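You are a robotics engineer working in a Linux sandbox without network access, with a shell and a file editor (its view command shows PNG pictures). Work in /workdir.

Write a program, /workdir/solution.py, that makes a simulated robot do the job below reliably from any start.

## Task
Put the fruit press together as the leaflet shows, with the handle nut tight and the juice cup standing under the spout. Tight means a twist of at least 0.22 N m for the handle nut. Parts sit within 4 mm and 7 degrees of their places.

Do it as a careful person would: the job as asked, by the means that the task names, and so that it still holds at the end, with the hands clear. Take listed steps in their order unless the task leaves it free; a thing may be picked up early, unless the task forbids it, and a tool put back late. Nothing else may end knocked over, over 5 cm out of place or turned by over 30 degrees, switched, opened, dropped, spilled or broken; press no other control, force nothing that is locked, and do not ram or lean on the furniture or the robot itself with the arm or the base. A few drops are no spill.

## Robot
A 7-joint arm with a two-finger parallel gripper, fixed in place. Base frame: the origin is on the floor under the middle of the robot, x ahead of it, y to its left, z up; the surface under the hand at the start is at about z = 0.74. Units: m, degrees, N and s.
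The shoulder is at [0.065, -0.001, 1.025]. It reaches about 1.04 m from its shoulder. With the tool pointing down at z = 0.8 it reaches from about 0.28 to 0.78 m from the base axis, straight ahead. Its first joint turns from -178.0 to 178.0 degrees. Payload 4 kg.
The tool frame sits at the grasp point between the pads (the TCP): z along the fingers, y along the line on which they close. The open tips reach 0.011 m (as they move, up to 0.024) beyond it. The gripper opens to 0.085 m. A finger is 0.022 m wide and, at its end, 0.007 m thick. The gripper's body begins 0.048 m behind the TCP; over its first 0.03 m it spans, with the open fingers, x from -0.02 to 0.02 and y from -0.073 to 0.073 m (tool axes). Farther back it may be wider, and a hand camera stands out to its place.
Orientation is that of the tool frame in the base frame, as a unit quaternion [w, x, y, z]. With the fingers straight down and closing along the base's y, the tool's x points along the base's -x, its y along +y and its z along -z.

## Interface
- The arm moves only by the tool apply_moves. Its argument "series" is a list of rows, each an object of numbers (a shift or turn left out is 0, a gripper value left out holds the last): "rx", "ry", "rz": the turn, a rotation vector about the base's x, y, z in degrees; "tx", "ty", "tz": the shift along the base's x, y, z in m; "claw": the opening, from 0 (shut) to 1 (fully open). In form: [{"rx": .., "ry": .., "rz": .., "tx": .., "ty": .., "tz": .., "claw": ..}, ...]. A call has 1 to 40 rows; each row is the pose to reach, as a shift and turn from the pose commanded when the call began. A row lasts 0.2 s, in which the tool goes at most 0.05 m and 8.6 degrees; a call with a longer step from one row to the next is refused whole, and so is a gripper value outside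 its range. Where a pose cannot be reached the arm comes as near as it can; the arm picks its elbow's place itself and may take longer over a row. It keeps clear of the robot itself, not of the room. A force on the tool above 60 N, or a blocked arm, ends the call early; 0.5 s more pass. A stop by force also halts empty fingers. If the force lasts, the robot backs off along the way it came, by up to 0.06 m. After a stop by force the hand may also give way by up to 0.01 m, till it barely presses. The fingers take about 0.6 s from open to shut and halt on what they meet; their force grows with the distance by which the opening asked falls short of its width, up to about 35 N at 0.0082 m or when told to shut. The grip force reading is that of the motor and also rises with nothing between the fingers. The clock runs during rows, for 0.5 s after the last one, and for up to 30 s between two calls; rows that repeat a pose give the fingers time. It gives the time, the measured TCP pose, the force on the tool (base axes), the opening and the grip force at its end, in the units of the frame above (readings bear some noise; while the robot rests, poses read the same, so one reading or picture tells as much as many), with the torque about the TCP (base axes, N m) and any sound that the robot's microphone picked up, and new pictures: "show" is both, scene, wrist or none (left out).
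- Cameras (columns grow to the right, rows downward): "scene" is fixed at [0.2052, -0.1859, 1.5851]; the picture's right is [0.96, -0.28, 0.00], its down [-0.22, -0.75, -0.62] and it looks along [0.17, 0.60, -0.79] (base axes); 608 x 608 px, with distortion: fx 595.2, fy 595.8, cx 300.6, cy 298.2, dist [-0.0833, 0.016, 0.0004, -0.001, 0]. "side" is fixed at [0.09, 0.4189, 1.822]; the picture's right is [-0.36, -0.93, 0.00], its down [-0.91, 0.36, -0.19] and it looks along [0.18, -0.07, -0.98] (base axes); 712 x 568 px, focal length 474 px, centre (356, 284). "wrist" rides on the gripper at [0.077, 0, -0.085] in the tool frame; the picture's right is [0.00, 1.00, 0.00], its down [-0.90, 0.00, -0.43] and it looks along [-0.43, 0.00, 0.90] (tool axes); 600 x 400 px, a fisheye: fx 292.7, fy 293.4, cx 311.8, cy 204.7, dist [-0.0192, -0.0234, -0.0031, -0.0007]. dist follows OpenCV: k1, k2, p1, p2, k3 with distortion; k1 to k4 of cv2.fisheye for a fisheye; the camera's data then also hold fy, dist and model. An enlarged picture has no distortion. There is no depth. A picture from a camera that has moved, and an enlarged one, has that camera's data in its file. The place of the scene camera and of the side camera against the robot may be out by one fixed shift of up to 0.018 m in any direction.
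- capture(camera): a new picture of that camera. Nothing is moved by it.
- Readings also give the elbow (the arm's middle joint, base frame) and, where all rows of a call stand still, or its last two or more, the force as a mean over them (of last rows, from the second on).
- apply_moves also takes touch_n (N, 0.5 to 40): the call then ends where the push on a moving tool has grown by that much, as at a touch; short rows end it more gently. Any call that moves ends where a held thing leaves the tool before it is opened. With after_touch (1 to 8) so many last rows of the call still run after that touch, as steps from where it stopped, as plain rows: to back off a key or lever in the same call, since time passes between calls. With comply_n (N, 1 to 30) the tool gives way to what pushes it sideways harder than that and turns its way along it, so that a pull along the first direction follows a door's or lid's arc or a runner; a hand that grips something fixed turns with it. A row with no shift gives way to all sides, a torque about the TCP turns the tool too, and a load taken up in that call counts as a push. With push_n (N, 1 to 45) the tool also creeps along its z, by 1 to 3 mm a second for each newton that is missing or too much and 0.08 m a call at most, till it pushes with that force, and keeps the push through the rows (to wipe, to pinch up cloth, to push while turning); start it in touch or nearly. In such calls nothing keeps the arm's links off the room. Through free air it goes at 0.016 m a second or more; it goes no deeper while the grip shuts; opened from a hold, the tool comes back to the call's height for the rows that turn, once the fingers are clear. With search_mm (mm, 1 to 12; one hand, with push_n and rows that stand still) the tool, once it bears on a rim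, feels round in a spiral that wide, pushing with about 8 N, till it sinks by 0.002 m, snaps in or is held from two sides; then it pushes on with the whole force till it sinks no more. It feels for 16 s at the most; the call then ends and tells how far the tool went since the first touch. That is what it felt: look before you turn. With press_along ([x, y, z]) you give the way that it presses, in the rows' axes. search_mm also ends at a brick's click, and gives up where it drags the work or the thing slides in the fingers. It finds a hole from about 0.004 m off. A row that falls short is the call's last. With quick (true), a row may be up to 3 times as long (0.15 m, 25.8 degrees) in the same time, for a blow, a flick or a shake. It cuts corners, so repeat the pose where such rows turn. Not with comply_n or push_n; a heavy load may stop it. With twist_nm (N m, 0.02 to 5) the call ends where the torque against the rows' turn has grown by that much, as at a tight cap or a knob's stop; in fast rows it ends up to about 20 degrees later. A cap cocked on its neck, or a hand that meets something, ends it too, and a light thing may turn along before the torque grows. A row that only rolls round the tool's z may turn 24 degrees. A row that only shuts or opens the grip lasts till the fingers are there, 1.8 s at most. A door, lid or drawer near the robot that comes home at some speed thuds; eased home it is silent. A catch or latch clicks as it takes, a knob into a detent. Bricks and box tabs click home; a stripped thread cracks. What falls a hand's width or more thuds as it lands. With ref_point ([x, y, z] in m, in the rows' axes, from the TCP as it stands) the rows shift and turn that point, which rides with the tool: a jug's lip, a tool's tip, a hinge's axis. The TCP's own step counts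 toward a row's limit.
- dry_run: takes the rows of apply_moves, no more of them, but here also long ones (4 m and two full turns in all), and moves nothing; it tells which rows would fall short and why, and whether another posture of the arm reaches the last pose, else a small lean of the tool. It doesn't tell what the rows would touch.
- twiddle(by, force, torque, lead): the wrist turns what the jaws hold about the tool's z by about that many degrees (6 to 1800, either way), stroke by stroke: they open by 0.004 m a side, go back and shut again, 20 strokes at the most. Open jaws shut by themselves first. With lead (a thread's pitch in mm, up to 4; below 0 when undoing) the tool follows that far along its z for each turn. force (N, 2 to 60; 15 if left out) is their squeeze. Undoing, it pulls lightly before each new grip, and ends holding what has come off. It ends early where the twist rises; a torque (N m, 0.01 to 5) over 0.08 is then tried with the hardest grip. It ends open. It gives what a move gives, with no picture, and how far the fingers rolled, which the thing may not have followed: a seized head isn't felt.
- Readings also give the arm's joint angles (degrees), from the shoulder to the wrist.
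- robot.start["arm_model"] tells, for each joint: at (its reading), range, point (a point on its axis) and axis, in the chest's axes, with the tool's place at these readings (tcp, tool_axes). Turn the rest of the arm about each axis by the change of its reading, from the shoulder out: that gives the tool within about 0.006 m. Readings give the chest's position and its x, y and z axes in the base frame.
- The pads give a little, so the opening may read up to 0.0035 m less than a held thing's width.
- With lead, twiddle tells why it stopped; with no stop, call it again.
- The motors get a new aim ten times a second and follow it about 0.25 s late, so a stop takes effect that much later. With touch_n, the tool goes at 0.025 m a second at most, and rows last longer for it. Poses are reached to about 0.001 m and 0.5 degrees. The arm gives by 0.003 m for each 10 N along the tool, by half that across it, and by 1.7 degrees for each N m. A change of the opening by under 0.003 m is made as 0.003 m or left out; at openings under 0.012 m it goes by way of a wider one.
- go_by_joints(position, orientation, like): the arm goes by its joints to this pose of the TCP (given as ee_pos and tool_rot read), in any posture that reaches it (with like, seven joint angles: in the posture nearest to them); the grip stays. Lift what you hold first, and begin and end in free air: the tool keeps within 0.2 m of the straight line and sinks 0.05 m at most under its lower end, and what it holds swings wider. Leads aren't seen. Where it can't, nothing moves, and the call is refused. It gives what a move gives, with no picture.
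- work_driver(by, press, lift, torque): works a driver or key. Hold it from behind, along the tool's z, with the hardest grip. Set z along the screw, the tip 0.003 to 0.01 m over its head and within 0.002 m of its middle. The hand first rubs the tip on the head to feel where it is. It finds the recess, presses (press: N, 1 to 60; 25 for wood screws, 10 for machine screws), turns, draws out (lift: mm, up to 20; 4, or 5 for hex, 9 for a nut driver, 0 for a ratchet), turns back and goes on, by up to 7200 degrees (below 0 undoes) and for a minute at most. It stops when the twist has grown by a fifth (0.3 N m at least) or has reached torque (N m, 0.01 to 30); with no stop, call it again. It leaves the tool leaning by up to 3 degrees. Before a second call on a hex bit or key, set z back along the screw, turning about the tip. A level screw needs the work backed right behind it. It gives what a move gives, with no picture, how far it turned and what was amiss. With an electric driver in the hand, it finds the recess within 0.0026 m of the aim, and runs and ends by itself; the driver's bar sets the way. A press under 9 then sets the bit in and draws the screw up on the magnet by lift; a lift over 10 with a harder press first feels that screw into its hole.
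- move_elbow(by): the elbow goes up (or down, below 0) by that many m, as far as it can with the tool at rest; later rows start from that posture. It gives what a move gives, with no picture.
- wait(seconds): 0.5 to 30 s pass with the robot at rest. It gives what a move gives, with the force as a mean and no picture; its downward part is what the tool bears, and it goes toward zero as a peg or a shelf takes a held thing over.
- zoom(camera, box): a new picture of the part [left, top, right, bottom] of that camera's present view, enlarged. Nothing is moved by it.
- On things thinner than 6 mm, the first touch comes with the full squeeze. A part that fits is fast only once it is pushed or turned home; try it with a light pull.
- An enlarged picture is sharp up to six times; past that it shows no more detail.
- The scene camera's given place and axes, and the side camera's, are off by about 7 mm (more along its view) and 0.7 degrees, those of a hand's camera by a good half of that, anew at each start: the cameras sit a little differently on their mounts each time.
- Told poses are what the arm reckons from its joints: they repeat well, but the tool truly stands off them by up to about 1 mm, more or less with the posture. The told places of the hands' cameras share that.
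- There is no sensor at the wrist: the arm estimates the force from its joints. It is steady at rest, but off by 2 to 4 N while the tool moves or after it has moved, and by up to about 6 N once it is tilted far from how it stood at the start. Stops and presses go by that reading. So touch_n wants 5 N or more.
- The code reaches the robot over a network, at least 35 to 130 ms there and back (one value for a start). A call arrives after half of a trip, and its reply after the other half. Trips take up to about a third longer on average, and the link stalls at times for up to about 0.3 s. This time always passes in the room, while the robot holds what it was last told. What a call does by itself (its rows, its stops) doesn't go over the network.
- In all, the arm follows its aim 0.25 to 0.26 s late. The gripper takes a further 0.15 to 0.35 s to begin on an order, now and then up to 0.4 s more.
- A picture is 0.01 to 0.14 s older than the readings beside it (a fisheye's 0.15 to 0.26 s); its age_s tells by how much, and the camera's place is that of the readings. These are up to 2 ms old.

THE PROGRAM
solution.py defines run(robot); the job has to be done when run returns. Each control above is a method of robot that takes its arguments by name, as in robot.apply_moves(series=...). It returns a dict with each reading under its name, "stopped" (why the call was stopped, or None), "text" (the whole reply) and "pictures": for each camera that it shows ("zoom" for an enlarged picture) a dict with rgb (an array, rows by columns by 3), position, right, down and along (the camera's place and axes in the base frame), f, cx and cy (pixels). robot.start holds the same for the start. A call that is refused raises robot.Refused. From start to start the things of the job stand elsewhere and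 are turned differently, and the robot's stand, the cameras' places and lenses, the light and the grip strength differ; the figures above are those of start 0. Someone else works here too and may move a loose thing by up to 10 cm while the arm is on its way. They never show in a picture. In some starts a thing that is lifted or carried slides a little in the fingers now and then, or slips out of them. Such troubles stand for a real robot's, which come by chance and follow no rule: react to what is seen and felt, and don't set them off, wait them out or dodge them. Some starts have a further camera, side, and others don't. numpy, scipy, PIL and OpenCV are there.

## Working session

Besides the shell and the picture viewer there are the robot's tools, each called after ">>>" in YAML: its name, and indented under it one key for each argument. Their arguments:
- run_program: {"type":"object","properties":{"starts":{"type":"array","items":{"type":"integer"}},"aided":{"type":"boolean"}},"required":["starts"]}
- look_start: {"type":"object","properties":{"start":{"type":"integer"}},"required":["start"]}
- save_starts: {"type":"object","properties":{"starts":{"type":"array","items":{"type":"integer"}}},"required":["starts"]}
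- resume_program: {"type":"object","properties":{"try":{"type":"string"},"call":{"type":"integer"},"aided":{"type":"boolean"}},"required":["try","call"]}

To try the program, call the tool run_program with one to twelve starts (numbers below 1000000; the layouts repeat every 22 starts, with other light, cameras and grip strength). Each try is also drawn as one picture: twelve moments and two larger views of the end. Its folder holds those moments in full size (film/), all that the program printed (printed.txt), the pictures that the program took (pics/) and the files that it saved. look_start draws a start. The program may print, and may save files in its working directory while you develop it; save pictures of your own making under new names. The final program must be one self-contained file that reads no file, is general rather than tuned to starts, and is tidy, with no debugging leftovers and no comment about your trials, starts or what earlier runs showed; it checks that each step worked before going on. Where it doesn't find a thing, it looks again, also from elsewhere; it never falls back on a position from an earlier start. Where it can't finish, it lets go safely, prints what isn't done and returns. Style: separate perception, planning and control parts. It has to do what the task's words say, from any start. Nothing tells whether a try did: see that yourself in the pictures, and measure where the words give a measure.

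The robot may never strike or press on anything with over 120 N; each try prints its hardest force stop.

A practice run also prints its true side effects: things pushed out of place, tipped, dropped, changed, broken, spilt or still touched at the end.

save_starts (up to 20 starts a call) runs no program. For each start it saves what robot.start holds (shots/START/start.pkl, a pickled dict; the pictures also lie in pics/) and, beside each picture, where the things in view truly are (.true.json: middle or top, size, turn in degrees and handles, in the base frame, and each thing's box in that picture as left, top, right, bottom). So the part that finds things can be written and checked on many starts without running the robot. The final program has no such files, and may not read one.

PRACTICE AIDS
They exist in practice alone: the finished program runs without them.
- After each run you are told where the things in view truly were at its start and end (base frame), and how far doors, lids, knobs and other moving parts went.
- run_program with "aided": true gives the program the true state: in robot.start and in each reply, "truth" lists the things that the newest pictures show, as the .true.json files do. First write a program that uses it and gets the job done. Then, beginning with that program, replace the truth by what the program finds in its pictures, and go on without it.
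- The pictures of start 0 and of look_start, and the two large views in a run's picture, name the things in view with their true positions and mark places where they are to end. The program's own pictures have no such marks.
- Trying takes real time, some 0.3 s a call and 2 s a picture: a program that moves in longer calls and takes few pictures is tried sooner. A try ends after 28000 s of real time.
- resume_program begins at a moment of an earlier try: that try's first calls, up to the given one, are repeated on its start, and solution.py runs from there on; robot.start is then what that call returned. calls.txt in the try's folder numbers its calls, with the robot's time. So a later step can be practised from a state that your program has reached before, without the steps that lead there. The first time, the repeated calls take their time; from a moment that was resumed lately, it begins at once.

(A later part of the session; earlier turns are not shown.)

```bash
cd /workdir; cat src/f_plan.py
```

```text
# ======================================================================================
# Planning: the leaflet's steps, and how to hold each part for them
# ======================================================================================

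@dataclass(eq=False)
class Step:
    shape: Shape
    seats: list             # where the part may end, in the anchor's frame
    entry: float            # how far above its seat it meets what guides it
    anchor: Shape = BASE    # the part of the press that the seats belong to; None for the table
    spin: bool = True       # whether it may end turned any way
    drop: float = 0.0       # how far it may slide down by itself where the hand can't follow
    slide: float = 0.0      # from how far in front of its seat it comes in sideways
    twist: float = 0.0      # how far it is turned clockwise into a thread before it is let go


def leaflet_steps():
    def on_spindle(shape, level, **options):
        return Step(shape, [shift(z=level)], SPINDLE_TOP - level, **options)

    first_slot = shift(x=SLOT_RADIUS, z=SLOT_FLOOR) @ turn("z", 90.0)
    slots = [turn("z", 360.0 / SLOT_COUNT * k) @ first_slot for k in range(SLOT_COUNT)]
    return [Step(RING, [shift(z=PAN_FLOOR)], PIN_TOP - PAN_FLOOR, spin=False),
            on_spindle(DISC, STACK[0], drop=45 * MM),
            *(Step(STAVE, [slot], RING.height - SLOT_FLOOR, RING, spin=False) for slot in slots),
            Step(HOOP, [shift(z=SLOT_FLOOR + STAVE.height - HOOP_SKIRT)], HOOP_SKIRT, RING),
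            on_spindle(PLATE, STACK[1], drop=25 * MM),
            *(on_spindle(SPACER, level, drop=15 * MM) for level in STACK[2:5]),
            on_spindle(WASHER, STACK[5], drop=8 * MM),
            on_spindle(NUT, SPINDLE_TOP - THREAD_LEAD_IN, twist=80.0),
            Step(CUP, [shift(*CUP_MARK)], 0.0, slide=22 * MM)]


PICK_ROOM, RELEASE_ROOM = 14 * MM, 8 * MM       # by so much the jaws stand wider than the part
LOOK_BACK = 70 * MM                             # so far at least the hand stands back to look at a part
LEANS = (0, 10, 20, 27, 35, 45, -15, -25, -33)  # of the tool, toward its camera side
LYING_LEANS = (0, 25, 38, 45, 52, -25, -35, -40)
GREATEST_LEAN = 57.0
WALL_ROOM = 55 * MM                             # so far the wrist may go outside the area with the parts


@dataclass(eq=False)
class Hold:
    pose: np.ndarray        # the tool in the part's frame
    width: float
    depth: float            # how far the pads reach down over the part
    grounded: bool          # whether the tips go right down to what the part lies on
    cost: float
    kind: object            # the same for holds that are put down alike
    room: float = PICK_ROOM

    @property
    def opening(self):
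        return min(self.width + self.room, OPEN_GAP)


def pinches(shape, width, lows, azimuths=range(0, 360, 15), offset=0.0, leans=LEANS, rest=np.eye(4), cost=0.0):
    """Holds on two upright faces of a part in its rest pose. The tips come down to the lows; measures in mm.

    The tool leans about the line on which the fingers close, so that the pads lie flat. Each hold
    has the middle of the pads' overlap with the part on the line that they squeeze.
    """
    height, holds = moved(rest, shape.hull)[:, 2].max(), []
    pad = np.stack(np.meshgrid(steps(-11, 11, 1), 0, steps(-37, 0, 1)), -1).reshape(-1, 3) * MM
    pad[:, 2] += tip_reach(width * MM)
    for slant, low, side in product(leans, lows, {offset, -offset}):
        points = moved(pointing_down(0.0, slant), pad)
        lift = low * MM - points[:, 2].min()
        touching = points[points[:, 2] + lift <= height + MM]
        pose = shift(-touching[:, 0].mean(), side * MM, lift) @ pointing_down(0.0, slant)
        hold = Hold(pose, width * MM, height - low * MM, low < 1.5,
                    cost + (slant / 35) ** 2 + (slant < 0) + 135 / len(touching), object())
        for azimuth in azimuths:
            kind = object() if shape.period else hold.kind
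            holds.append(replace(hold, pose=inverse(rest) @ turn("z", azimuth) @ pose, kind=kind))
    return holds + [replace(hold, room=PICK_ROOM / 2, cost=hold.cost + 2.0) for hold in holds]


def stave_holds():
    """Over the top by the faces or by the edges; for one that lies, from the side or by the ends."""
    holds = pinches(STAVE, 10, [48, 54, 60, 66], [0, 180]) + pinches(STAVE, 24, [54, 60, 66], [90, 270], cost=1.0)
    for roll, width, low in ((0, 10, 6), (90, 24, 1.3), (180, 10, 6), (270, 24, 1.3)):
        rest = STAVE.resting(turn("y", -90.0) @ turn("z", roll), 0.0)
        for along, cost in ((25, 2.0), (0, 3.0), (35, 4.0)):
            holds += pinches(STAVE, width, [low], [0, 180], 0.0, LYING_LEANS, shift(x=along * MM) @ rest, cost)
        for aside, skew in ((0, 0), (0, 8), (0, -8), (width / 4, 0), (-width / 4, 0), (width / 2, 0), (-width / 2, 0)):
            holds += pinches(STAVE, 73, [low], [90 + skew, 270 + skew], leans=(0, 20, 35, 45, -25),
                             rest=shift(y=aside * MM) @ rest, cost=4.0 + abs(aside + skew) / 25)
    return holds


def cup_holds():
    """Across its body, whether it stands or lies."""
    lying = CUP.resting(CUP_LYING, 0.0)
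    return pinches(CUP, 51.5, [20, 28]) + pinches(CUP, 50.5, [10], [0, 180], 0.0, LYING_LEANS, lying, 2.0)


@lru_cache(maxsize=None)
def holds_for(shape):
    return stave_holds() if shape is STAVE else cup_holds() if shape is CUP else pinches(shape, **{
        RING: dict(width=21.6, lows=[2], offset=52.9),
        HOOP: dict(width=16.3, lows=[3, 6], offset=54.55),
        DISC: dict(width=28, lows=[7.5, 11]),
        PLATE: dict(width=34, lows=[14.5, 18, 21]),
        SPACER: dict(width=47, lows=[2.5, 6, 9]),
        WASHER: dict(width=42, lows=[1.3]),
        NUT: dict(width=30.4, lows=[6], azimuths=[-30, -15, 0, 15, 30, 150, 165, 180, 195, 210]),
    }[shape])


@dataclass
class Plan:
    step: Step
    hold: Hold
    seat: np.ndarray        # in the anchor's frame, turned the way that the part will end
    drop: float
    cost: float


@lru_cache(maxsize=None)
def hand_arrays(gap_mm):
    boxes = hand_boxes(gap_mm)
    return (np.array([inverse(b.pose) for b in boxes]), np.array([b.half for b in boxes]),
            np.array([b.corners for b in boxes]))


def crowding(tool, gap, cloud, table):
    """0 if every box of the hand has room, more as they come near something, infinite if one hits it."""
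    inverses, halves, corners = hand_arrays(round(gap / MM))
    room = moved(tool, corners)[..., 2].min(1) - table + 2 * MM
    points = moved(inverse(tool), cloud)
    points = points[((points > corners.min((0, 1)) - 0.01) & (points < corners.max((0, 1)) + 0.01)).all(1)]
    if len(points):
        outside = np.abs(points @ inverses[:, :3, :3].transpose(0, 2, 1) + inverses[:, None, :3, 3]) - halves[:, None]
        room = np.minimum(room, np.sqrt((outside.clip(min=0.0) ** 2).sum(2).min(1)))
    wanted = np.where(np.arange(len(room)) < 2, 4 * MM, 8 * MM)
    return np.inf if room.min() <= 0.0 else float((np.maximum(1 - room / wanted, 0.0) ** 2).sum())


def drawn_back(tool, length):
    """The pose drawn back along the fingers, but not so far that it strays much sideways."""
    return tool @ shift(z=-min(length, 0.115 / (np.sin(np.radians(lean(tool))) + 0.01)))


class Planner:
    def __init__(self, world, reach):
        self.world, self.reach = world, reach
        self.ceiling = world.table + SPINDLE_TOP + 30 * MM      # above this nothing stands near the press
        self.area = None

    def mark_area(self):
        """Between the robot, the mats and the parts there is surely no wall."""
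        points = [self.reach.shoulder] + [item.hull for item in self.world.items] + [m.corners for m in self.world.mats]
        self.area = cv2.convexHull(np.float32(np.vstack(points)[:, :2]))

    def outside(self, point):
        return -np.inf if self.area is None else -cv2.pointPolygonTest(self.area, tuple(point[:2].tolist()), True)

    def straying(self, tool):
        """By how much the wrist or the camera stands too far outside that area."""
        return max(self.outside(self.reach.wrist(tool)), self.outside(moved(tool, CAMERA_MIDDLE))) - WALL_ROOM

    def fenced(self, tool):
        """The pose moved toward the press as far as it takes to keep clear of walls."""
        inward = compass(bearing(self.world.base.centre - tool[:3, 3]))
        return shift(*1.2 * max(self.straying(tool), 0.0) * inward) @ tool

    def route(self, start, goal):
        return [self.fenced(pose) for pose in self.reach.arc(start, goal)]

    def at_hand(self, item):
        """Whether a part lies where one that belongs to the job can lie."""
        return self.reach.radius(item.centre) < 0.95 and np.linalg.norm(item.centre - self.world.base.centre) < 0.6

    def awkwardness(self, tool, retreat=0.16):
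        """How hard the pose and the way back from it are for the arm, and how far the wrist strays."""
        if lean(tool) > GREATEST_LEAN or max(self.straying(tool), self.straying(drawn_back(tool, 1.4 * retreat))) > 0.0:
            return np.inf
        return (self.reach.strain(tool) + 0.3 * self.reach.strain(self.reach.within(drawn_back(tool, retreat)))
                + max(self.outside(self.reach.wrist(tool)) / 0.06 + 0.5, 0.0) ** 2 + max(lean(tool) - 45.0, 0.0) / 6)

    def anchor_pose(self, step):
        return self.world.anchor(step.anchor).pose if step.anchor else np.eye(4)

    def next_step(self, to_do):
        """The leaflet's next step. The staves go in from the far side, which needs the most room."""
        if to_do[0].shape is not STAVE:
            return to_do[0]
        return max((step for step in to_do if step.shape is STAVE),
                   key=lambda step: self.reach.radius((self.anchor_pose(step) @ step.seats[0])[:3, 3]))

    def lateness(self, item):
        """Of like parts the one nearest to the press goes first, unless it has been hard to grip."""
        misses = sum(np.linalg.norm(miss[:3, 3] - item.centre) < 35 * MM for miss in self.world.misses)
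        return max(misses - 1, 0), np.linalg.norm(item.centre - self.world.base.centre)

    def lowest(self, tool, load):
        """The height of the lowest point of the hand and of its load, given as points in the tool frame."""
        return moved(tool, np.vstack([*hand_arrays(20)[2], *hand_arrays(85)[2], *load]))[:, 2].min()

    def aloft(self, tool, load=()):
        """The pose lifted to where it passes over everything."""
        return self.reach.within(raised(tool, max(self.ceiling - self.lowest(tool, load), 0.0)))

    def standoff(self, tool, load=()):
        """The pose drawn back along the fingers to that height, where the camera has the place in view."""
        back = max((self.ceiling - self.lowest(tool, load)) / -tool[2, 2], LOOK_BACK)
        return self.aloft(drawn_back(tool, back) @ shift(x=-20 * MM if len(load) else 0.0), load)

    def vantage(self, item, last_eye, seat):
        """A tool pose for a near and open view of the part, from another side than the last."""
        points, blockers = item.hull[::len(item.hull) // 30 + 1], self.world.blockers(item.centre, without=item)

        def cost(tool):
            eye = moved(tool, seat[:3, 3])
            hidden = np.any([solid.cuts(points, eye, -MM) for solid in blockers] or [[False]], axis=0).mean()
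            parallax = min(angle_between(eye - item.centre, last_eye - item.centre), 25.0)
            return self.awkwardness(tool, 0.0) + 4 * hidden - parallax / 12

        eyes = [np.r_[item.centre[:2], self.ceiling + 0.11] + 0.08 * compass(side) for side in range(0, 360, 30)]
        return min((self.aloft(self.reach.viewpoint(eye, item.centre, seat)) for eye in eyes), key=cost)

    def way_from_under_pan(self, item):
        """The sideways shift after which a part can be lifted past the pan."""
        centre = self.world.base.centre
        inset = BASE.radius + 6 * MM - np.linalg.norm((item.hull - centre)[:, :2], axis=1).min()
        below = item.hull[:, 2].min() < self.world.table + PAN_FLOOR / 2
        return 1.3 * max(inset, 0.0) * below * compass(bearing(item.centre - centre))

    def placing(self, step, hold, cloud=None, limit=np.inf):
        """The best way to put down a part that is held so, or None if there is none under the cost limit."""
        anchor, best = self.anchor_pose(step), None
        yaws = np.arange(0.0, 360.0, 18.0) - heading(hold.pose) if step.spin else (0.0, 180.0)
        options = []
        for seat in (seat @ turn("z", yaw) for seat in step.seats for yaw in yaws):
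            tool = anchor @ seat @ hold.pose
            cost = self.awkwardness(tool) + self.reach.strain(raised(tool, step.entry + 0.015))
            if step.twist:
                cost += sum(self.awkwardness(anchor @ seat @ turn("z", -share * step.twist) @ hold.pose, LOOK_BACK) / 2
                            for share in (0.5, 1.0))
            options.append((cost, seat))
        for base_cost, seat in sorted(options, key=lambda option: option[0]):
            tool = anchor @ seat @ hold.pose
            for drop in np.arange(0.0, step.drop + 1e-6, 4 * MM):
                cost = base_cost + drop / (8 * MM)
                if cost >= limit:
                    break
                points = self.world.cloud(tool[:3, 3]) if cloud is None else cloud
                for gap in (hold.width, hold.width + RELEASE_ROOM):
                    cost += crowding(raised(tool, drop), gap, points, self.world.table) / 2 if cost < limit else 0.0
                if cost < limit:
                    best, limit = Plan(step, hold, seat, drop, cost), cost
        return best

    def transfer(self, item, step, present):
        """The best way to take the part from where it lies to the step's seat, or None."""
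        world, options = self.world, []
        for hold in holds_for(item.shape):
            tool = item.pose @ hold.pose
            again = sum((tool[:3, 1] @ miss[:3, 1]) ** 8 / (1 + (distance(tool, miss) / (15 * MM)) ** 4)
                        for miss in world.misses)
            if lean(tool) < GREATEST_LEAN and again < 1.4:
                swing = turn_between(present, tool) / 360.0
                options.append((hold.cost + self.awkwardness(tool) + 3.0 * again + swing, hold))
        around, itself = world.cloud(item.centre, without=item), moved(item.pose, item.shape.cloud)
        at_seat = world.cloud((self.anchor_pose(step) @ step.seats[0])[:3, 3], without=item) if step.anchor else None
        best, limit, placings = None, np.inf, {}
        for cost, hold in sorted(options, key=lambda option: option[0]):
            if cost >= limit:
                break
            if hold.kind not in placings:
                placings[hold.kind] = self.placing(step, hold, at_seat, limit - cost)
            placing = placings[hold.kind]
            if placing is None or cost + placing.cost >= limit:
                continue
            tool = item.pose @ hold.pose
            cost += placing.cost + crowding(tool, hold.opening, np.vstack([around, itself]), world.table)
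            if cost < limit and np.isfinite(crowding(tool, hold.width, around, world.table)):
                seat = placing.seat @ turn("z", heading(placing.hold.pose) - heading(hold.pose))
                best, limit = Plan(step, hold, seat, placing.drop, cost), cost
        return best

    def fetching(self, item, step, present):
        """The plan that takes the part to the step's seat or, failing that, to where it can be taken anew."""
        for goal in chain([step] * (step.shape is item.shape), self.parkings(item.shape)):
            options = [(self.transfer(replace(item, pose=pose), goal, present), pose) for pose in item.descriptions()]
            if any(plan for plan, _ in options):
                plan, item.pose = min(options, key=lambda option: option[0].cost if option[0] else np.inf)
                return plan
        return None

    def stroke(self, nut):
        """The best way to turn the nut farther down the spindle in one go, or None."""
        cloud, options = self.world.cloud(nut.centre), []
        for hold in holds_for(NUT):
            costs = []
            while len(costs) < 28 and sum(costs[-1:]) < np.inf:
                costs.append(self.awkwardness(nut.pose @ turn("z", -10.0 * len(costs)) @ hold.pose, LOOK_BACK))
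            options += [(max(costs[:count + 1]) + lean(hold.pose) / 25 - count / 8, 10.0 * count, hold)
                        for count in range(1, len(costs))]
        for cost, twist, hold in sorted(options, key=lambda option: option[0]):
            if cost + crowding(nut.pose @ hold.pose, hold.opening, cloud, self.world.table) < np.inf:
                return Plan(Step(NUT, [], 0.0, twist=twist), hold, nut.pose, 0.0, cost)
        return None

    def parkings(self, shape):
        """Steps that set a part down on a free spot, to take it anew: upright, or else lying, top toward the robot."""
        needed, spots = max(shape.radius, shape.height / 2) + 10 * MM, []
        for spot, room in sorted(self.world.free_spots(), key=lambda pair: -pair[1]):
            if room > needed and len(spots) < 4 and all(distance(shift(*spot), other) > 0.09 for other in spots):
                spots.append(shift(*spot))
        if spots:
            yield Step(shape, spots, 10 * MM, anchor=None)
        if spots and shape in (STAVE, CUP):
            sides = [turn("y", -90.0) @ turn("z", roll) for roll in (0.0, 90.0)] if shape is STAVE else [CUP_LYING]
            yield Step(shape, [spot @ shape.resting(turn("z", self.reach.azimuth(spot[:3, 3]) + aside) @ side, 0.0)
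                               for spot, aside, side in product(spots, range(-80, 81, 20), sides)],
                       10 * MM, anchor=None, spin=False)
```

```bash
cd /workdir; cat src/e_reach.py src/g_arm.py src/z_debug.py
```

```text
# ======================================================================================
# Planning: where the arm can go
# ======================================================================================

SIGHT_LEAN = 13.0       # lean at which the middle of the field above the fingers lies straight below


class Reach:
    """The arm with its elbow straight up, the posture in which all the work is done."""

    def __init__(self, start):
        model = start["arm_model"]
        chest = frame(np.array(start["chest axes"]).T, start["chest position"])
        joints, tcp = moved(chest, np.array(model["point"])), moved(chest, np.array(model["tcp"]))
        self.shoulder = np.r_[joints[0, :2], joints[1, 2]]
        self.upper, self.fore, self.hand = np.linalg.norm(np.diff([*joints[1::2], tcp], axis=0), axis=1)
        self.limits = np.array(model["range"])
        self.longest = self.upper + self.fore - 14 * MM      # from shoulder to wrist, with a slight bend left

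    def azimuth(self, point):
        return bearing(point - self.shoulder)

    def radius(self, point):
        return np.linalg.norm((point - self.shoulder)[:2])

    def point(self, azimuth, radius, z):
        return np.r_[(self.shoulder + radius * compass(azimuth))[:2], z]

    def wrist(self, tool):
        return tool[:3, 3] - self.hand * tool[:3, 2]

    def posture(self, tool):
        """The seven joint angles, with the elbow stretched out if the pose is too far."""
        arm = self.wrist(tool) - self.shoulder
        bend = np.arccos(np.clip((arm @ arm - self.upper ** 2 - self.fore ** 2) / (2 * self.upper * self.fore), -1, 1))
        slack = np.arctan2(self.fore * np.sin(bend), self.upper + self.fore * np.cos(bend))
        lift, bend = angle_between(arm, UP) - np.degrees(slack), np.degrees(bend)
        hand = inverse(turn("z", bearing(arm)) @ turn("y", lift + bend)) @ tool
        roll, pitch, spin = -bearing(hand[:2, 2]), tilt(hand), 180.0 - bearing([-hand[2, 0], hand[2, 1]])
        if abs(roll) > 90.0:
            roll, pitch, spin = roll + 180.0, -pitch, spin + 180.0
        return np.array([bearing(arm), lift, 0.0, bend, wrapped(roll), pitch, wrapped(spin)])

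    def strain(self, tool):
        """About 0 for an easy pose, about 1 for one near the arm's limits, infinite beyond them."""
        angles = self.posture(tool)
        spare = self.longest - np.linalg.norm(self.wrist(tool) - self.shoulder)
        leeway = min((angles - self.limits[:, 0]).min(), (self.limits[:, 1] - angles).min())
        if spare < -10 * MM or leeway < 6.0 or abs(angles[6]) > 150.0:
            return np.inf
        stretch = max(1 - spare / (30 * MM), 0.0) ** 2 + max(-spare / (5 * MM), 0.0)
        return stretch + (angles[6] / 150.0) ** 4 + (angles[5] / 100.0) ** 8 + 2.0 * (angles[5] < 0.0)

    def within(self, tool):
        """The pose drawn in toward the robot, at the same height, as far as the arm needs."""
        arm = self.wrist(tool) - self.shoulder
        excess = np.linalg.norm(arm[:2]) - np.sqrt(max(self.longest ** 2 - arm[2] ** 2, 0.01))
        return shift(*(-max(excess, 0.0) * compass(bearing(arm)))) @ tool

    def arc(self, start, goal):
        """Poses round the robot from start to goal; the camera side never turns to face the robot."""
        def polar(pose):
            azimuth = self.azimuth(pose[:3, 3])
            yaw = heading(pose)
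            return np.r_[azimuth, self.radius(pose[:3, 3]), pose[2, 3], wrapped(yaw - azimuth),
                         (turn("z", -yaw) @ pose)[:3, 2]]

        def pose_at(values):
            rotation = turn("z", values[0] + values[3]) @ tilt_to(values[4:]) @ pointing_down(0.0, 0.0)
            return self.within(frame(rotation[:3, :3], self.point(*values[:3])))

        corners = [start, *map(pose_at, np.linspace(polar(start), polar(goal), 121)[1:-1]), goal]
        effort = np.cumsum([max(distance(a, b) / (35 * MM), turn_between(a, b) / 7.0)
                            for a, b in zip(corners, corners[1:])])
        marks = np.searchsorted(effort, steps(0.0, effort[-1], 0.8)[1:-1])
        corners = [start, *(corners[mark + 1] for mark in marks), goal]
        return corners[1:]

    def viewpoint(self, eye, point, seat, yaw=0.0):
        """The tool pose that brings the wrist camera, which has that seat, to the eye to look at the point."""
        rotation = (tilt_to(point - eye) @ pointing_down(self.azimuth(eye) + yaw, SIGHT_LEAN))[:3, :3]
        return self.within(frame(rotation, eye - rotation @ seat[:3, 3]))


# ======================================================================================
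# Control: the arm, the gripper and the cameras
# ======================================================================================

class Arm:
    """The robot's controls in terms of tool poses."""

    def __init__(self, robot):
        self.robot, self.reach = robot, Reach(robot.start)
        self.aim, self.samples = None, 0        # the pose last commanded, and the readings behind that estimate
        self.offset, self.pairs = np.zeros(3), []       # of the told camera places against the told tool places
        self.take(robot.start)
        self.lens = robot.start["pictures"].get("wrist") or robot.capture(camera="wrist")["pictures"]["wrist"]
        self.seat = inverse(self.tool) @ camera_pose(self.lens)     # the camera on the hand, as told
        self.mount = np.eye(4)                                      # what it is off by

    def take(self, reading, aim=None):
        """Note a reading, taken after going to the aim. Returns why the call stopped early, if it did."""
        w, x, y, z = reading["tool_rot"]
        self.told = np.array(reading["ee_pos"])
        self.tool = frame(Rotation.from_quat([x, y, z, w]).as_matrix(), self.told + self.offset)
        self.gap, self.joints = reading["finger_gap"], np.array(reading["joint angles"])
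        stopped = reading.get("stopped")
        # Rows count from the commanded pose, which isn't told. The readings scatter round it.
        if aim is None or stopped or distance(aim, self.tool) > 2.5 * MM or turn_between(aim, self.tool) > 1.2:
            aim, self.samples = self.tool, 0
        self.samples += 1
        self.aim = rigid(blend(aim, self.tool, max(1 / self.samples, 0.12)))
        return stopped

    def align(self, camera):
        """Bring the readings in line with a told camera pose. Turns of the hand tell the seat from the offset."""
        self.pairs.append(np.c_[self.tool[:3, :3], np.eye(3), camera[:3, 3] - self.told])
        table = np.vstack(self.pairs + [0.2 * np.eye(3, 7, 3)])
        self.seat[:3, 3], offset = np.linalg.lstsq(table[:, :6], table[:, 6], rcond=None)[0].reshape(2, 3)
        self.aim, self.offset = shift(*(offset - self.offset)) @ self.aim, offset
        self.tool = camera @ inverse(self.seat)

    def near(self, pose):
        return distance(self.tool, pose) < 25 * MM and turn_between(self.tool, pose) < 12.0

    def follow(self, poses, gap=None, **options):
        """Take the tool through the poses, a row each if they lie close. Returns why it stopped early, if it did."""
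        poses = [pose for a, b in zip([self.aim, *poses], poses) for pose in straight(a, b, 46 * MM, 8.2)]
        while True:
            rows = []
            while poses and len(rows) < 40 and turn_between(self.aim, poses[0]) < 160.0:
                pose = poses.pop(0)
                values = np.r_[pose[:3, 3] - self.aim[:3, 3], rotation_between(self.aim, pose)]
                rows.append(dict(zip(("tx", "ty", "tz", "rx", "ry", "rz"), map(float, values))))
            if gap is not None:
                rows[0]["claw"] = float(np.clip(gap / OPEN_GAP, 0.0, 1.0))
            stopped = self.take(self.robot.apply_moves(series=rows, **options), pose)
            if stopped or not poses or not self.near(pose):
                return stopped
            poses = straight(self.aim, poses[0], 46 * MM, 8.2) + poses[1:]

    def set_gap(self, gap):
        return self.follow([self.aim] * 2, gap)

    def feel_for_hole(self, force, width):
        """Press down and feel round in a spiral till what is held sinks."""
        self.take(self.robot.apply_moves(series=[{"tz": 0.0}] * 2, push_n=force, search_mm=width / MM,
                                         press_along=[0.0, 0.0, -1.0]))

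    def unfold(self, tool):
        """Go to the pose by the joints, into the posture with the elbow up. False if that is refused."""
        x, y, z, w = map(float, Rotation.from_matrix(tool[:3, :3]).as_quat())
        try:
            self.take(self.robot.go_by_joints(position=tool[:3, 3].tolist(), orientation=[w, x, y, z],
                                              like=self.reach.posture(tool).tolist()))
        except self.robot.Refused:
            return False
        self.take(self.robot.wait(seconds=0.5))
        return True

    @property
    def eye(self):
        return moved(self.tool, self.seat[:3, 3])

    def wrist_pixels(self, points):
        """Where the points lie in the wrist camera's fisheye picture."""
        local = moved(inverse(self.tool @ self.seat @ self.mount), points)
        angle = np.arctan2(np.linalg.norm(local[:, :2], axis=1), local[:, 2]).clip(max=1.2)
        angle = angle * np.polyval([*self.lens["dist"][::-1], 1.0], angle ** 2)
        return unit(local[:, :2]) * angle[:, None] * self.lens["f"] + [self.lens["cx"], self.lens["cy"]]

    def look(self, points, border=8 * MM):
        """An enlarged wrist picture of the points and their surroundings."""
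        points = np.atleast_2d(points)
        size = np.array(self.lens["rgb"].shape[1::-1])
        pixels = self.wrist_pixels(points).clip(0, size)
        border = border / np.linalg.norm(points.mean(0) - self.eye) * self.lens["f"]
        half = int(np.clip(np.ptp(pixels, axis=0).max() / 2 + border, 50, 170))
        middle = ((pixels.min(0) + pixels.max(0)) / 2).clip(half, size - half).astype(int)
        box = [*(middle - half).tolist(), *(middle + half).tolist()]
        picture = self.robot.zoom(camera="wrist", box=box)["pictures"]["zoom"]
        self.align(camera_pose(picture))
        return View(picture, self.mount, self.tool, self.gap)

    def fixed_views(self):
        """Undistorted pictures from the cameras that stand in the room."""
        for name, picture in self.robot.start["pictures"].items():
            if name != "wrist":
                box = [0, 0, *picture["rgb"].shape[1::-1]]
                yield View(self.robot.zoom(camera=name, box=box)["pictures"]["zoom"])


# ---------------- development only ----------------
import pickle as _pickle, os as _os, sys as _sys, traceback as _tb
RESUME = None
_log = open('log.txt', 'w') if __name__ != 'S' else None
_track = open('track.txt', 'w')
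_state = dict(a=None, n=0, views={})
def _p(*a):
    A = _state['a']; t = A.arm.reading['time_s'] if A else 0
    print(f"[{t:.0f}|c{_state.get('calls',0)}]", *a, file=_log, flush=True)
def _d(T): return f"[{T[0,3]*1000:.1f} {T[1,3]*1000:.1f} {T[2,3]*1000:.1f}] y{bearing(T[:3,0]):.1f} t{tilt(T):.1f}"
def _draw(view, shape, pose, blockers, label):
    rec = _state['views'].get(id(view))
    if rec is None or rec[0] is not view:
        _state['n'] += 1
        im = (np.clip(cv2.cvtColor(view.lab, cv2.COLOR_Lab2BGR), 0, 1) * 255).astype('u1')
        rec = (view, im, f"v{_state['n']:03d}", []); _state['views'] = {id(view): rec}
    im = rec[1]
    m = match(shape, pose, view, blockers, 2.0); r = misfit(view, m, pose)
    allowed = max(1.0, 0.3 * MM / view.pixel_size(moved(pose, shape.pivot)))
    for u, w, e in zip(view.project(moved(pose, m[0])), m[3], r):
        cv2.circle(im, (int(u[0] * 8), int(u[1] * 8)), 11, (0, 255, 255) if w > .4 and abs(e) < allowed else (255, 0, 255), -1, cv2.LINE_AA, 3)
    rec[3].append(label); cv2.putText(im, label, (5, 20 * len(rec[3])), 0, .6, (255, 255, 255), 2)
    _os.makedirs('fits', exist_ok=True); cv2.imwrite(f'fits/{rec[2]}.jpg', im)
    return rec[2]
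_locate = locate
def locate(shape, guess, views, scatter, blockers=(), tries=3):
    fit = _locate(shape, guess, views, scatter, blockers, tries)
    who = _sys._getframe(1).f_code.co_name
    if who in ('relocate', 'locate_held'): who = {'relocate': 're', 'locate_held': 'held'}[who] + ('' if who == 'locate_held' else _sys._getframe(2).f_code.co_name[:7])
    if who not in ('examine', '<listcomp>', 'spot_base', 'locate', 'detect_fallen'):
        last = assess(shape, fit.pose, views[-1:], blockers)
        name = _draw(views[-1], shape, fit.pose, blockers, f"{who} {shape.name} {last.support:.2f}")
        d = (moved(fit.pose, shape.pivot) - moved(guess, shape.pivot)) * 1000; r = rotation_between(guess, fit.pose)
        if who == 'held': d = views[-1].tool[:3, :3].T @ d; r = views[-1].tool[:3, :3].T @ r
        _p(f"  {name} {who} {shape.name.split()[-1]} {_d(fit.pose)} s{fit.support:.2f}/{last.support:.2f} n{last.seen:.0f} d{np.round(d,1).tolist()} r{np.round(r,1).tolist()}")
        _os.makedirs('cases', exist_ok=True)
        _pickle.dump(dict(shape=shape.name, guess=guess, scatter=scatter, fit=fit.pose, views=[(getattr(v,'pic',None), v.mount, v.tool, v.gap) for v in views],
                          blockers=[(type(b).__name__, {k:v for k,v in b.__dict__.items() if k!='corners'}) for b in blockers]), open(f'cases/{name}_{who}_{shape.name.split()[-1]}.pkl', 'wb'))
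    return fit
_take = Arm.take
def _tk(self, reading, aim=None):
    self.reading = reading; r = _take(self, reading, aim)
    if aim is not None: print(f"c{_state.get('calls',0)} {_sys._getframe(2).f_code.co_name}/{_sys._getframe(3).f_code.co_name}/{_sys._getframe(4).f_code.co_name} n{self.samples} e{np.round((self.tool[:3,3]-aim[:3,3])*1000,1).tolist()} r{np.round(rotation_between(aim,self.tool),2).tolist()} {'STOP' if r else ''} F{reading['contact_force']} q{self.joints.round().astype(int).tolist()}", file=_track, flush=True)
    return r
Arm.take = _tk
_align = Arm.align
def _al(self, camera):
    _align(self, camera); print('   look seat', (self.seat[:3, 3] * 1000).round(2), 'offset', (self.offset * 1000).round(2), 'res', ((self.tool[:3, 3] - self.told - self.offset) * 1000).round(2), 'aim', ((self.tool[:3, 3] - self.aim[:3, 3]) * 1000).round(2), file=_track, flush=True)
Arm.align = _al
_fallen = detect_fallen
def detect_fallen(views, shape, world):
    import time; t = time.time(); found = _fallen(views, shape, world); name = ''; view = views[-1]
    for i in found: name = _draw(view, shape, i.pose, world.blockers(i.centre), f"fallen {shape.name} {i.quality:.2f}")
    _p(f"  {name} fallen #{_state.get('nf', 0) + 1} x{len(views)} {shape.name} {time.time()-t:.0f}s", [f"{_d(i.pose)} q{i.quality:.2f}" for i in found])
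    _state['nf'] = _state.get('nf', 0) + 1; _os.makedirs('cases', exist_ok=True); it = lambda L: [(i.shape.name, i.pose, i.quality) for i in L]
    _pickle.dump(dict(shape=shape.name, view=(view.pic, view.mount, view.tool, view.gap), views=[(v.pic, v.mount, v.tool, v.gap) for v in views], table=world.table, base=world.base.pose, mounted=it(world.mounted), loose=it(world.loose)), open(f"cases/fallen{_state['nf']:03d}.pkl", 'wb'))
    return found
_vinit = View.__init__
def _vi(self, picture, *a, **k):
    _vinit(self, picture, *a, **k); self.pic = {k: v for k, v in picture.items() if k != 'rgb'}; self.pic['jpg'] = cv2.imencode('.jpg', np.asarray(picture['rgb']), [1, 93])[1]
View.__init__ = _vi
class _Robot:
    def __init__(self, robot): self._r = robot
    def __getattr__(self, name):
        f = getattr(self._r, name)
        if name in ('start', 'Refused'): return f
        def call(**kw):
            assert _state.get('calls', 0) < 3500, 'too many calls'
            r = f(**kw); _state['calls'] = _state.get('calls', 0) + 1
            if r.get('stopped') or 'out of reach' in r['text'] or 'sound' in r['text'] or 'heard' in r['text'] or name in ('twiddle', 'go_by_joints') or 'search_mm' in kw:
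                extra = [l for l in r['text'].split('\n') if not l.startswith(('time_s', 'ee_pos', 'tool_rot', 'elbow', 'joints allow', 'chest', 'moment', 'gripper_force'))]
                _p('  !', name, {k: v for k, v in kw.items() if k not in ('series', 'position', 'orientation', 'like')}, ' | '.join(extra)[:420])
            return r
        return call
def _wrap(name, before=None, after=None):
    f = getattr(Assembler, name)
    def g(self, *a, **k):
        if before: before(self, *a, **k)
        try: r = f(self, *a, **k)
        except (Setback, Unfinished) as e:
            if not getattr(e, 'told', 0): e.told = 1; _p('  X', name, e)
            raise
        if after: after(self, r, *a, **k)
        return r
    setattr(Assembler, name, g)
def _plan(p): return f"L{lean(p.hold.pose):.0f}{'+' if (inverse(tilt_to(p.hold.pose[:3,2]))@p.hold.pose)[:3,0]@p.hold.pose[:3,2]>=0 else '-'} w{p.hold.width*1000:.0f} dep{p.hold.depth*1000:.0f} d{p.drop*1000:.0f} c{p.cost:.1f}{'' if p.step.anchor else ' PARK'}"
def _save(self, step):
    k = len(self.world.mounted); _p(f"STEP {k} {step.shape.name}")
    W = self.world; it = lambda L: [(i.shape.name, i.pose, i.quality) for i in L]
    _pickle.dump(dict(call=_state.get('calls', 0), offset=self.arm.offset, pairs=self.arm.pairs, mount=self.arm.mount, seat=self.arm.seat, lens=self.arm.lens, reach=self.reach.__dict__, table=W.table, base=W.base.pose, mounted=it(W.mounted), loose=it(W.loose), mats=[(b.pose, b.half) for b in W.mats],
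                      fixtures=[(b.pose, b.half) for b in W.rack + W.leaflet], area=self.planner.area), open(f'state{k}.pkl', 'wb'))
_wrap('carry_out', before=_save)
_wrap('find_press', after=lambda s, r: _p('mount', np.round(s.arm.mount[:3, 3] * 1000, 1), 'base', _d(s.world.base.pose)))
_wrap('survey', after=lambda s, r: _p('survey', ' '.join(f'{i.shape.name.split()[-1]}{i.quality*100:.0f}' for i in s.world.loose), 'lacking', [x.name for x in KIT if len(s.world.loose_parts(x)) < KIT[x]], len(s.world.rack), len(s.world.leaflet), [(m.half[:2] * 2000).round().tolist() for m in s.world.mats]))
_wrap('approach', after=lambda s, r, *a: _p('  plan', _plan(r), 'tw', r.step.twist, 'q', s.arm.joints.round().astype(int).tolist()))
_wrap('wind', after=lambda s, r, nut, a: _p(f"  wound {a} {r} left {s.travel_left(nut)*1000:.1f} yaw {bearing(nut.pose[:3,0]):.0f} F{s.arm.reading['contact_force']} M{s.arm.reading['moment']} q{s.arm.joints.round().astype(int).tolist()} gap {s.arm.gap*1000:.1f}"))
_wrap('grip', after=lambda s, r, *a: _p(f"  gripped gap {s.arm.gap*1000:.1f} force {s.arm.reading['gripper_force']} F{s.arm.reading['contact_force']}"))
_wrap('lower', before=lambda s: _p('  place', _plan(s.held), 'q', s.arm.joints.round().astype(int).tolist()), after=lambda s, r: _p(f"  lowered {r} h {s.height_over_seat()*1000:.1f} F{s.arm.reading['contact_force']}"))
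for _n in ('place', 'unfold', 'line_up', 'search', 'find_moved_press', 'move', 'set_aside', 'pick', 'tighten', 'withdraw'): _wrap(_n, before=(lambda s, *a, _n=_n, **k: _p('  >', _n)) if _n in ('unfold', 'search', 'find_moved_press', 'set_aside', 'tighten') else None)
_wrap('refit_held', after=lambda s, r, *a, **k: k and r and _p('  SLID'))
_wrap('confirm', after=lambda s, r, item, v: _p(f'  confirm {bool(r)} {_d(item.pose)} ->', r and f'{_d(r.pose)} q{r.quality:.2f}'))
_wrap('work_in', after=lambda s, r: _p(f'  worked {r} h {s.height_over_seat()*1000:.1f}', _err(s)))
def _err(s):
    if not s.held: return ''
    E = inverse(s.seat_pose()) @ s.arm.tool @ inverse(s.held.hold.pose)
    return f"e{np.round(E[:3,3]*1000,1).tolist()} r{np.round(Rotation.from_matrix(E[:3,:3]).as_rotvec(degrees=True),1).tolist()}"
_wrap('feel', before=lambda s, *a, **k: s.held and _p('    pre ', _err(s)), after=lambda s, r, *a, **k: s.held and _p('    post', _err(s), r))
_wrap('look_at_seat', after=lambda s, r, *a: _p('    seen', _err(s)) if a else None)
_init = Assembler.__init__
def _ai(self, robot):
    if RESUME:
        S = _pickle.load(open(RESUME, 'rb')); names = {k.name: k for k in KIT}
        self.arm = Arm.__new__(Arm); A = self.arm; A.robot = robot; A.reach = Reach.__new__(Reach); A.reach.__dict__.update(S['reach'])
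        A.aim, A.samples, A.offset, A.pairs = None, 0, S.get('offset', np.zeros(3)), S.get('pairs', []); A.take(robot.wait(seconds=0.5)); self.astray = None; A.lens, A.seat, A.mount = S['lens'], S['seat'], S['mount']; self.reach = A.reach; self.held = None
        W = self.world = World(S['base']); W.table = S['table']
        W.mats = [Box(*b) for b in S.get('mats', [])]
        for key in ('mounted', 'loose'): setattr(W, key, [Item(names[n], p, q) for n, p, q in S[key]])
        FX = [Box(*b) for b in S['fixtures']]; W.rack = [b for b in FX if b.half[1] < .1]; W.leaflet = [b for b in FX if b.half[1] > .1]; self.planner = Planner(W, self.reach); self.planner.area = S['area']
        self.find_press = self.survey = lambda: None
        _state['calls'] = S['call'] + 1
        self.to_do = leaflet_steps()
        for m in W.mounted:
            self.to_do.remove(min((s for s in self.to_do if s.shape is m.shape), key=lambda s: distance(self.planner.anchor_pose(s) @ s.seats[0], m.pose)))
    else: _init(self, robot)
    _state['a'] = self
Assembler.__init__ = _ai
_run = run
def run(robot):
    try: _run(_Robot(robot))
    except Exception: _p(_tb.format_exc()); raise
    _p('END', len(_state['a'].world.mounted))
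```

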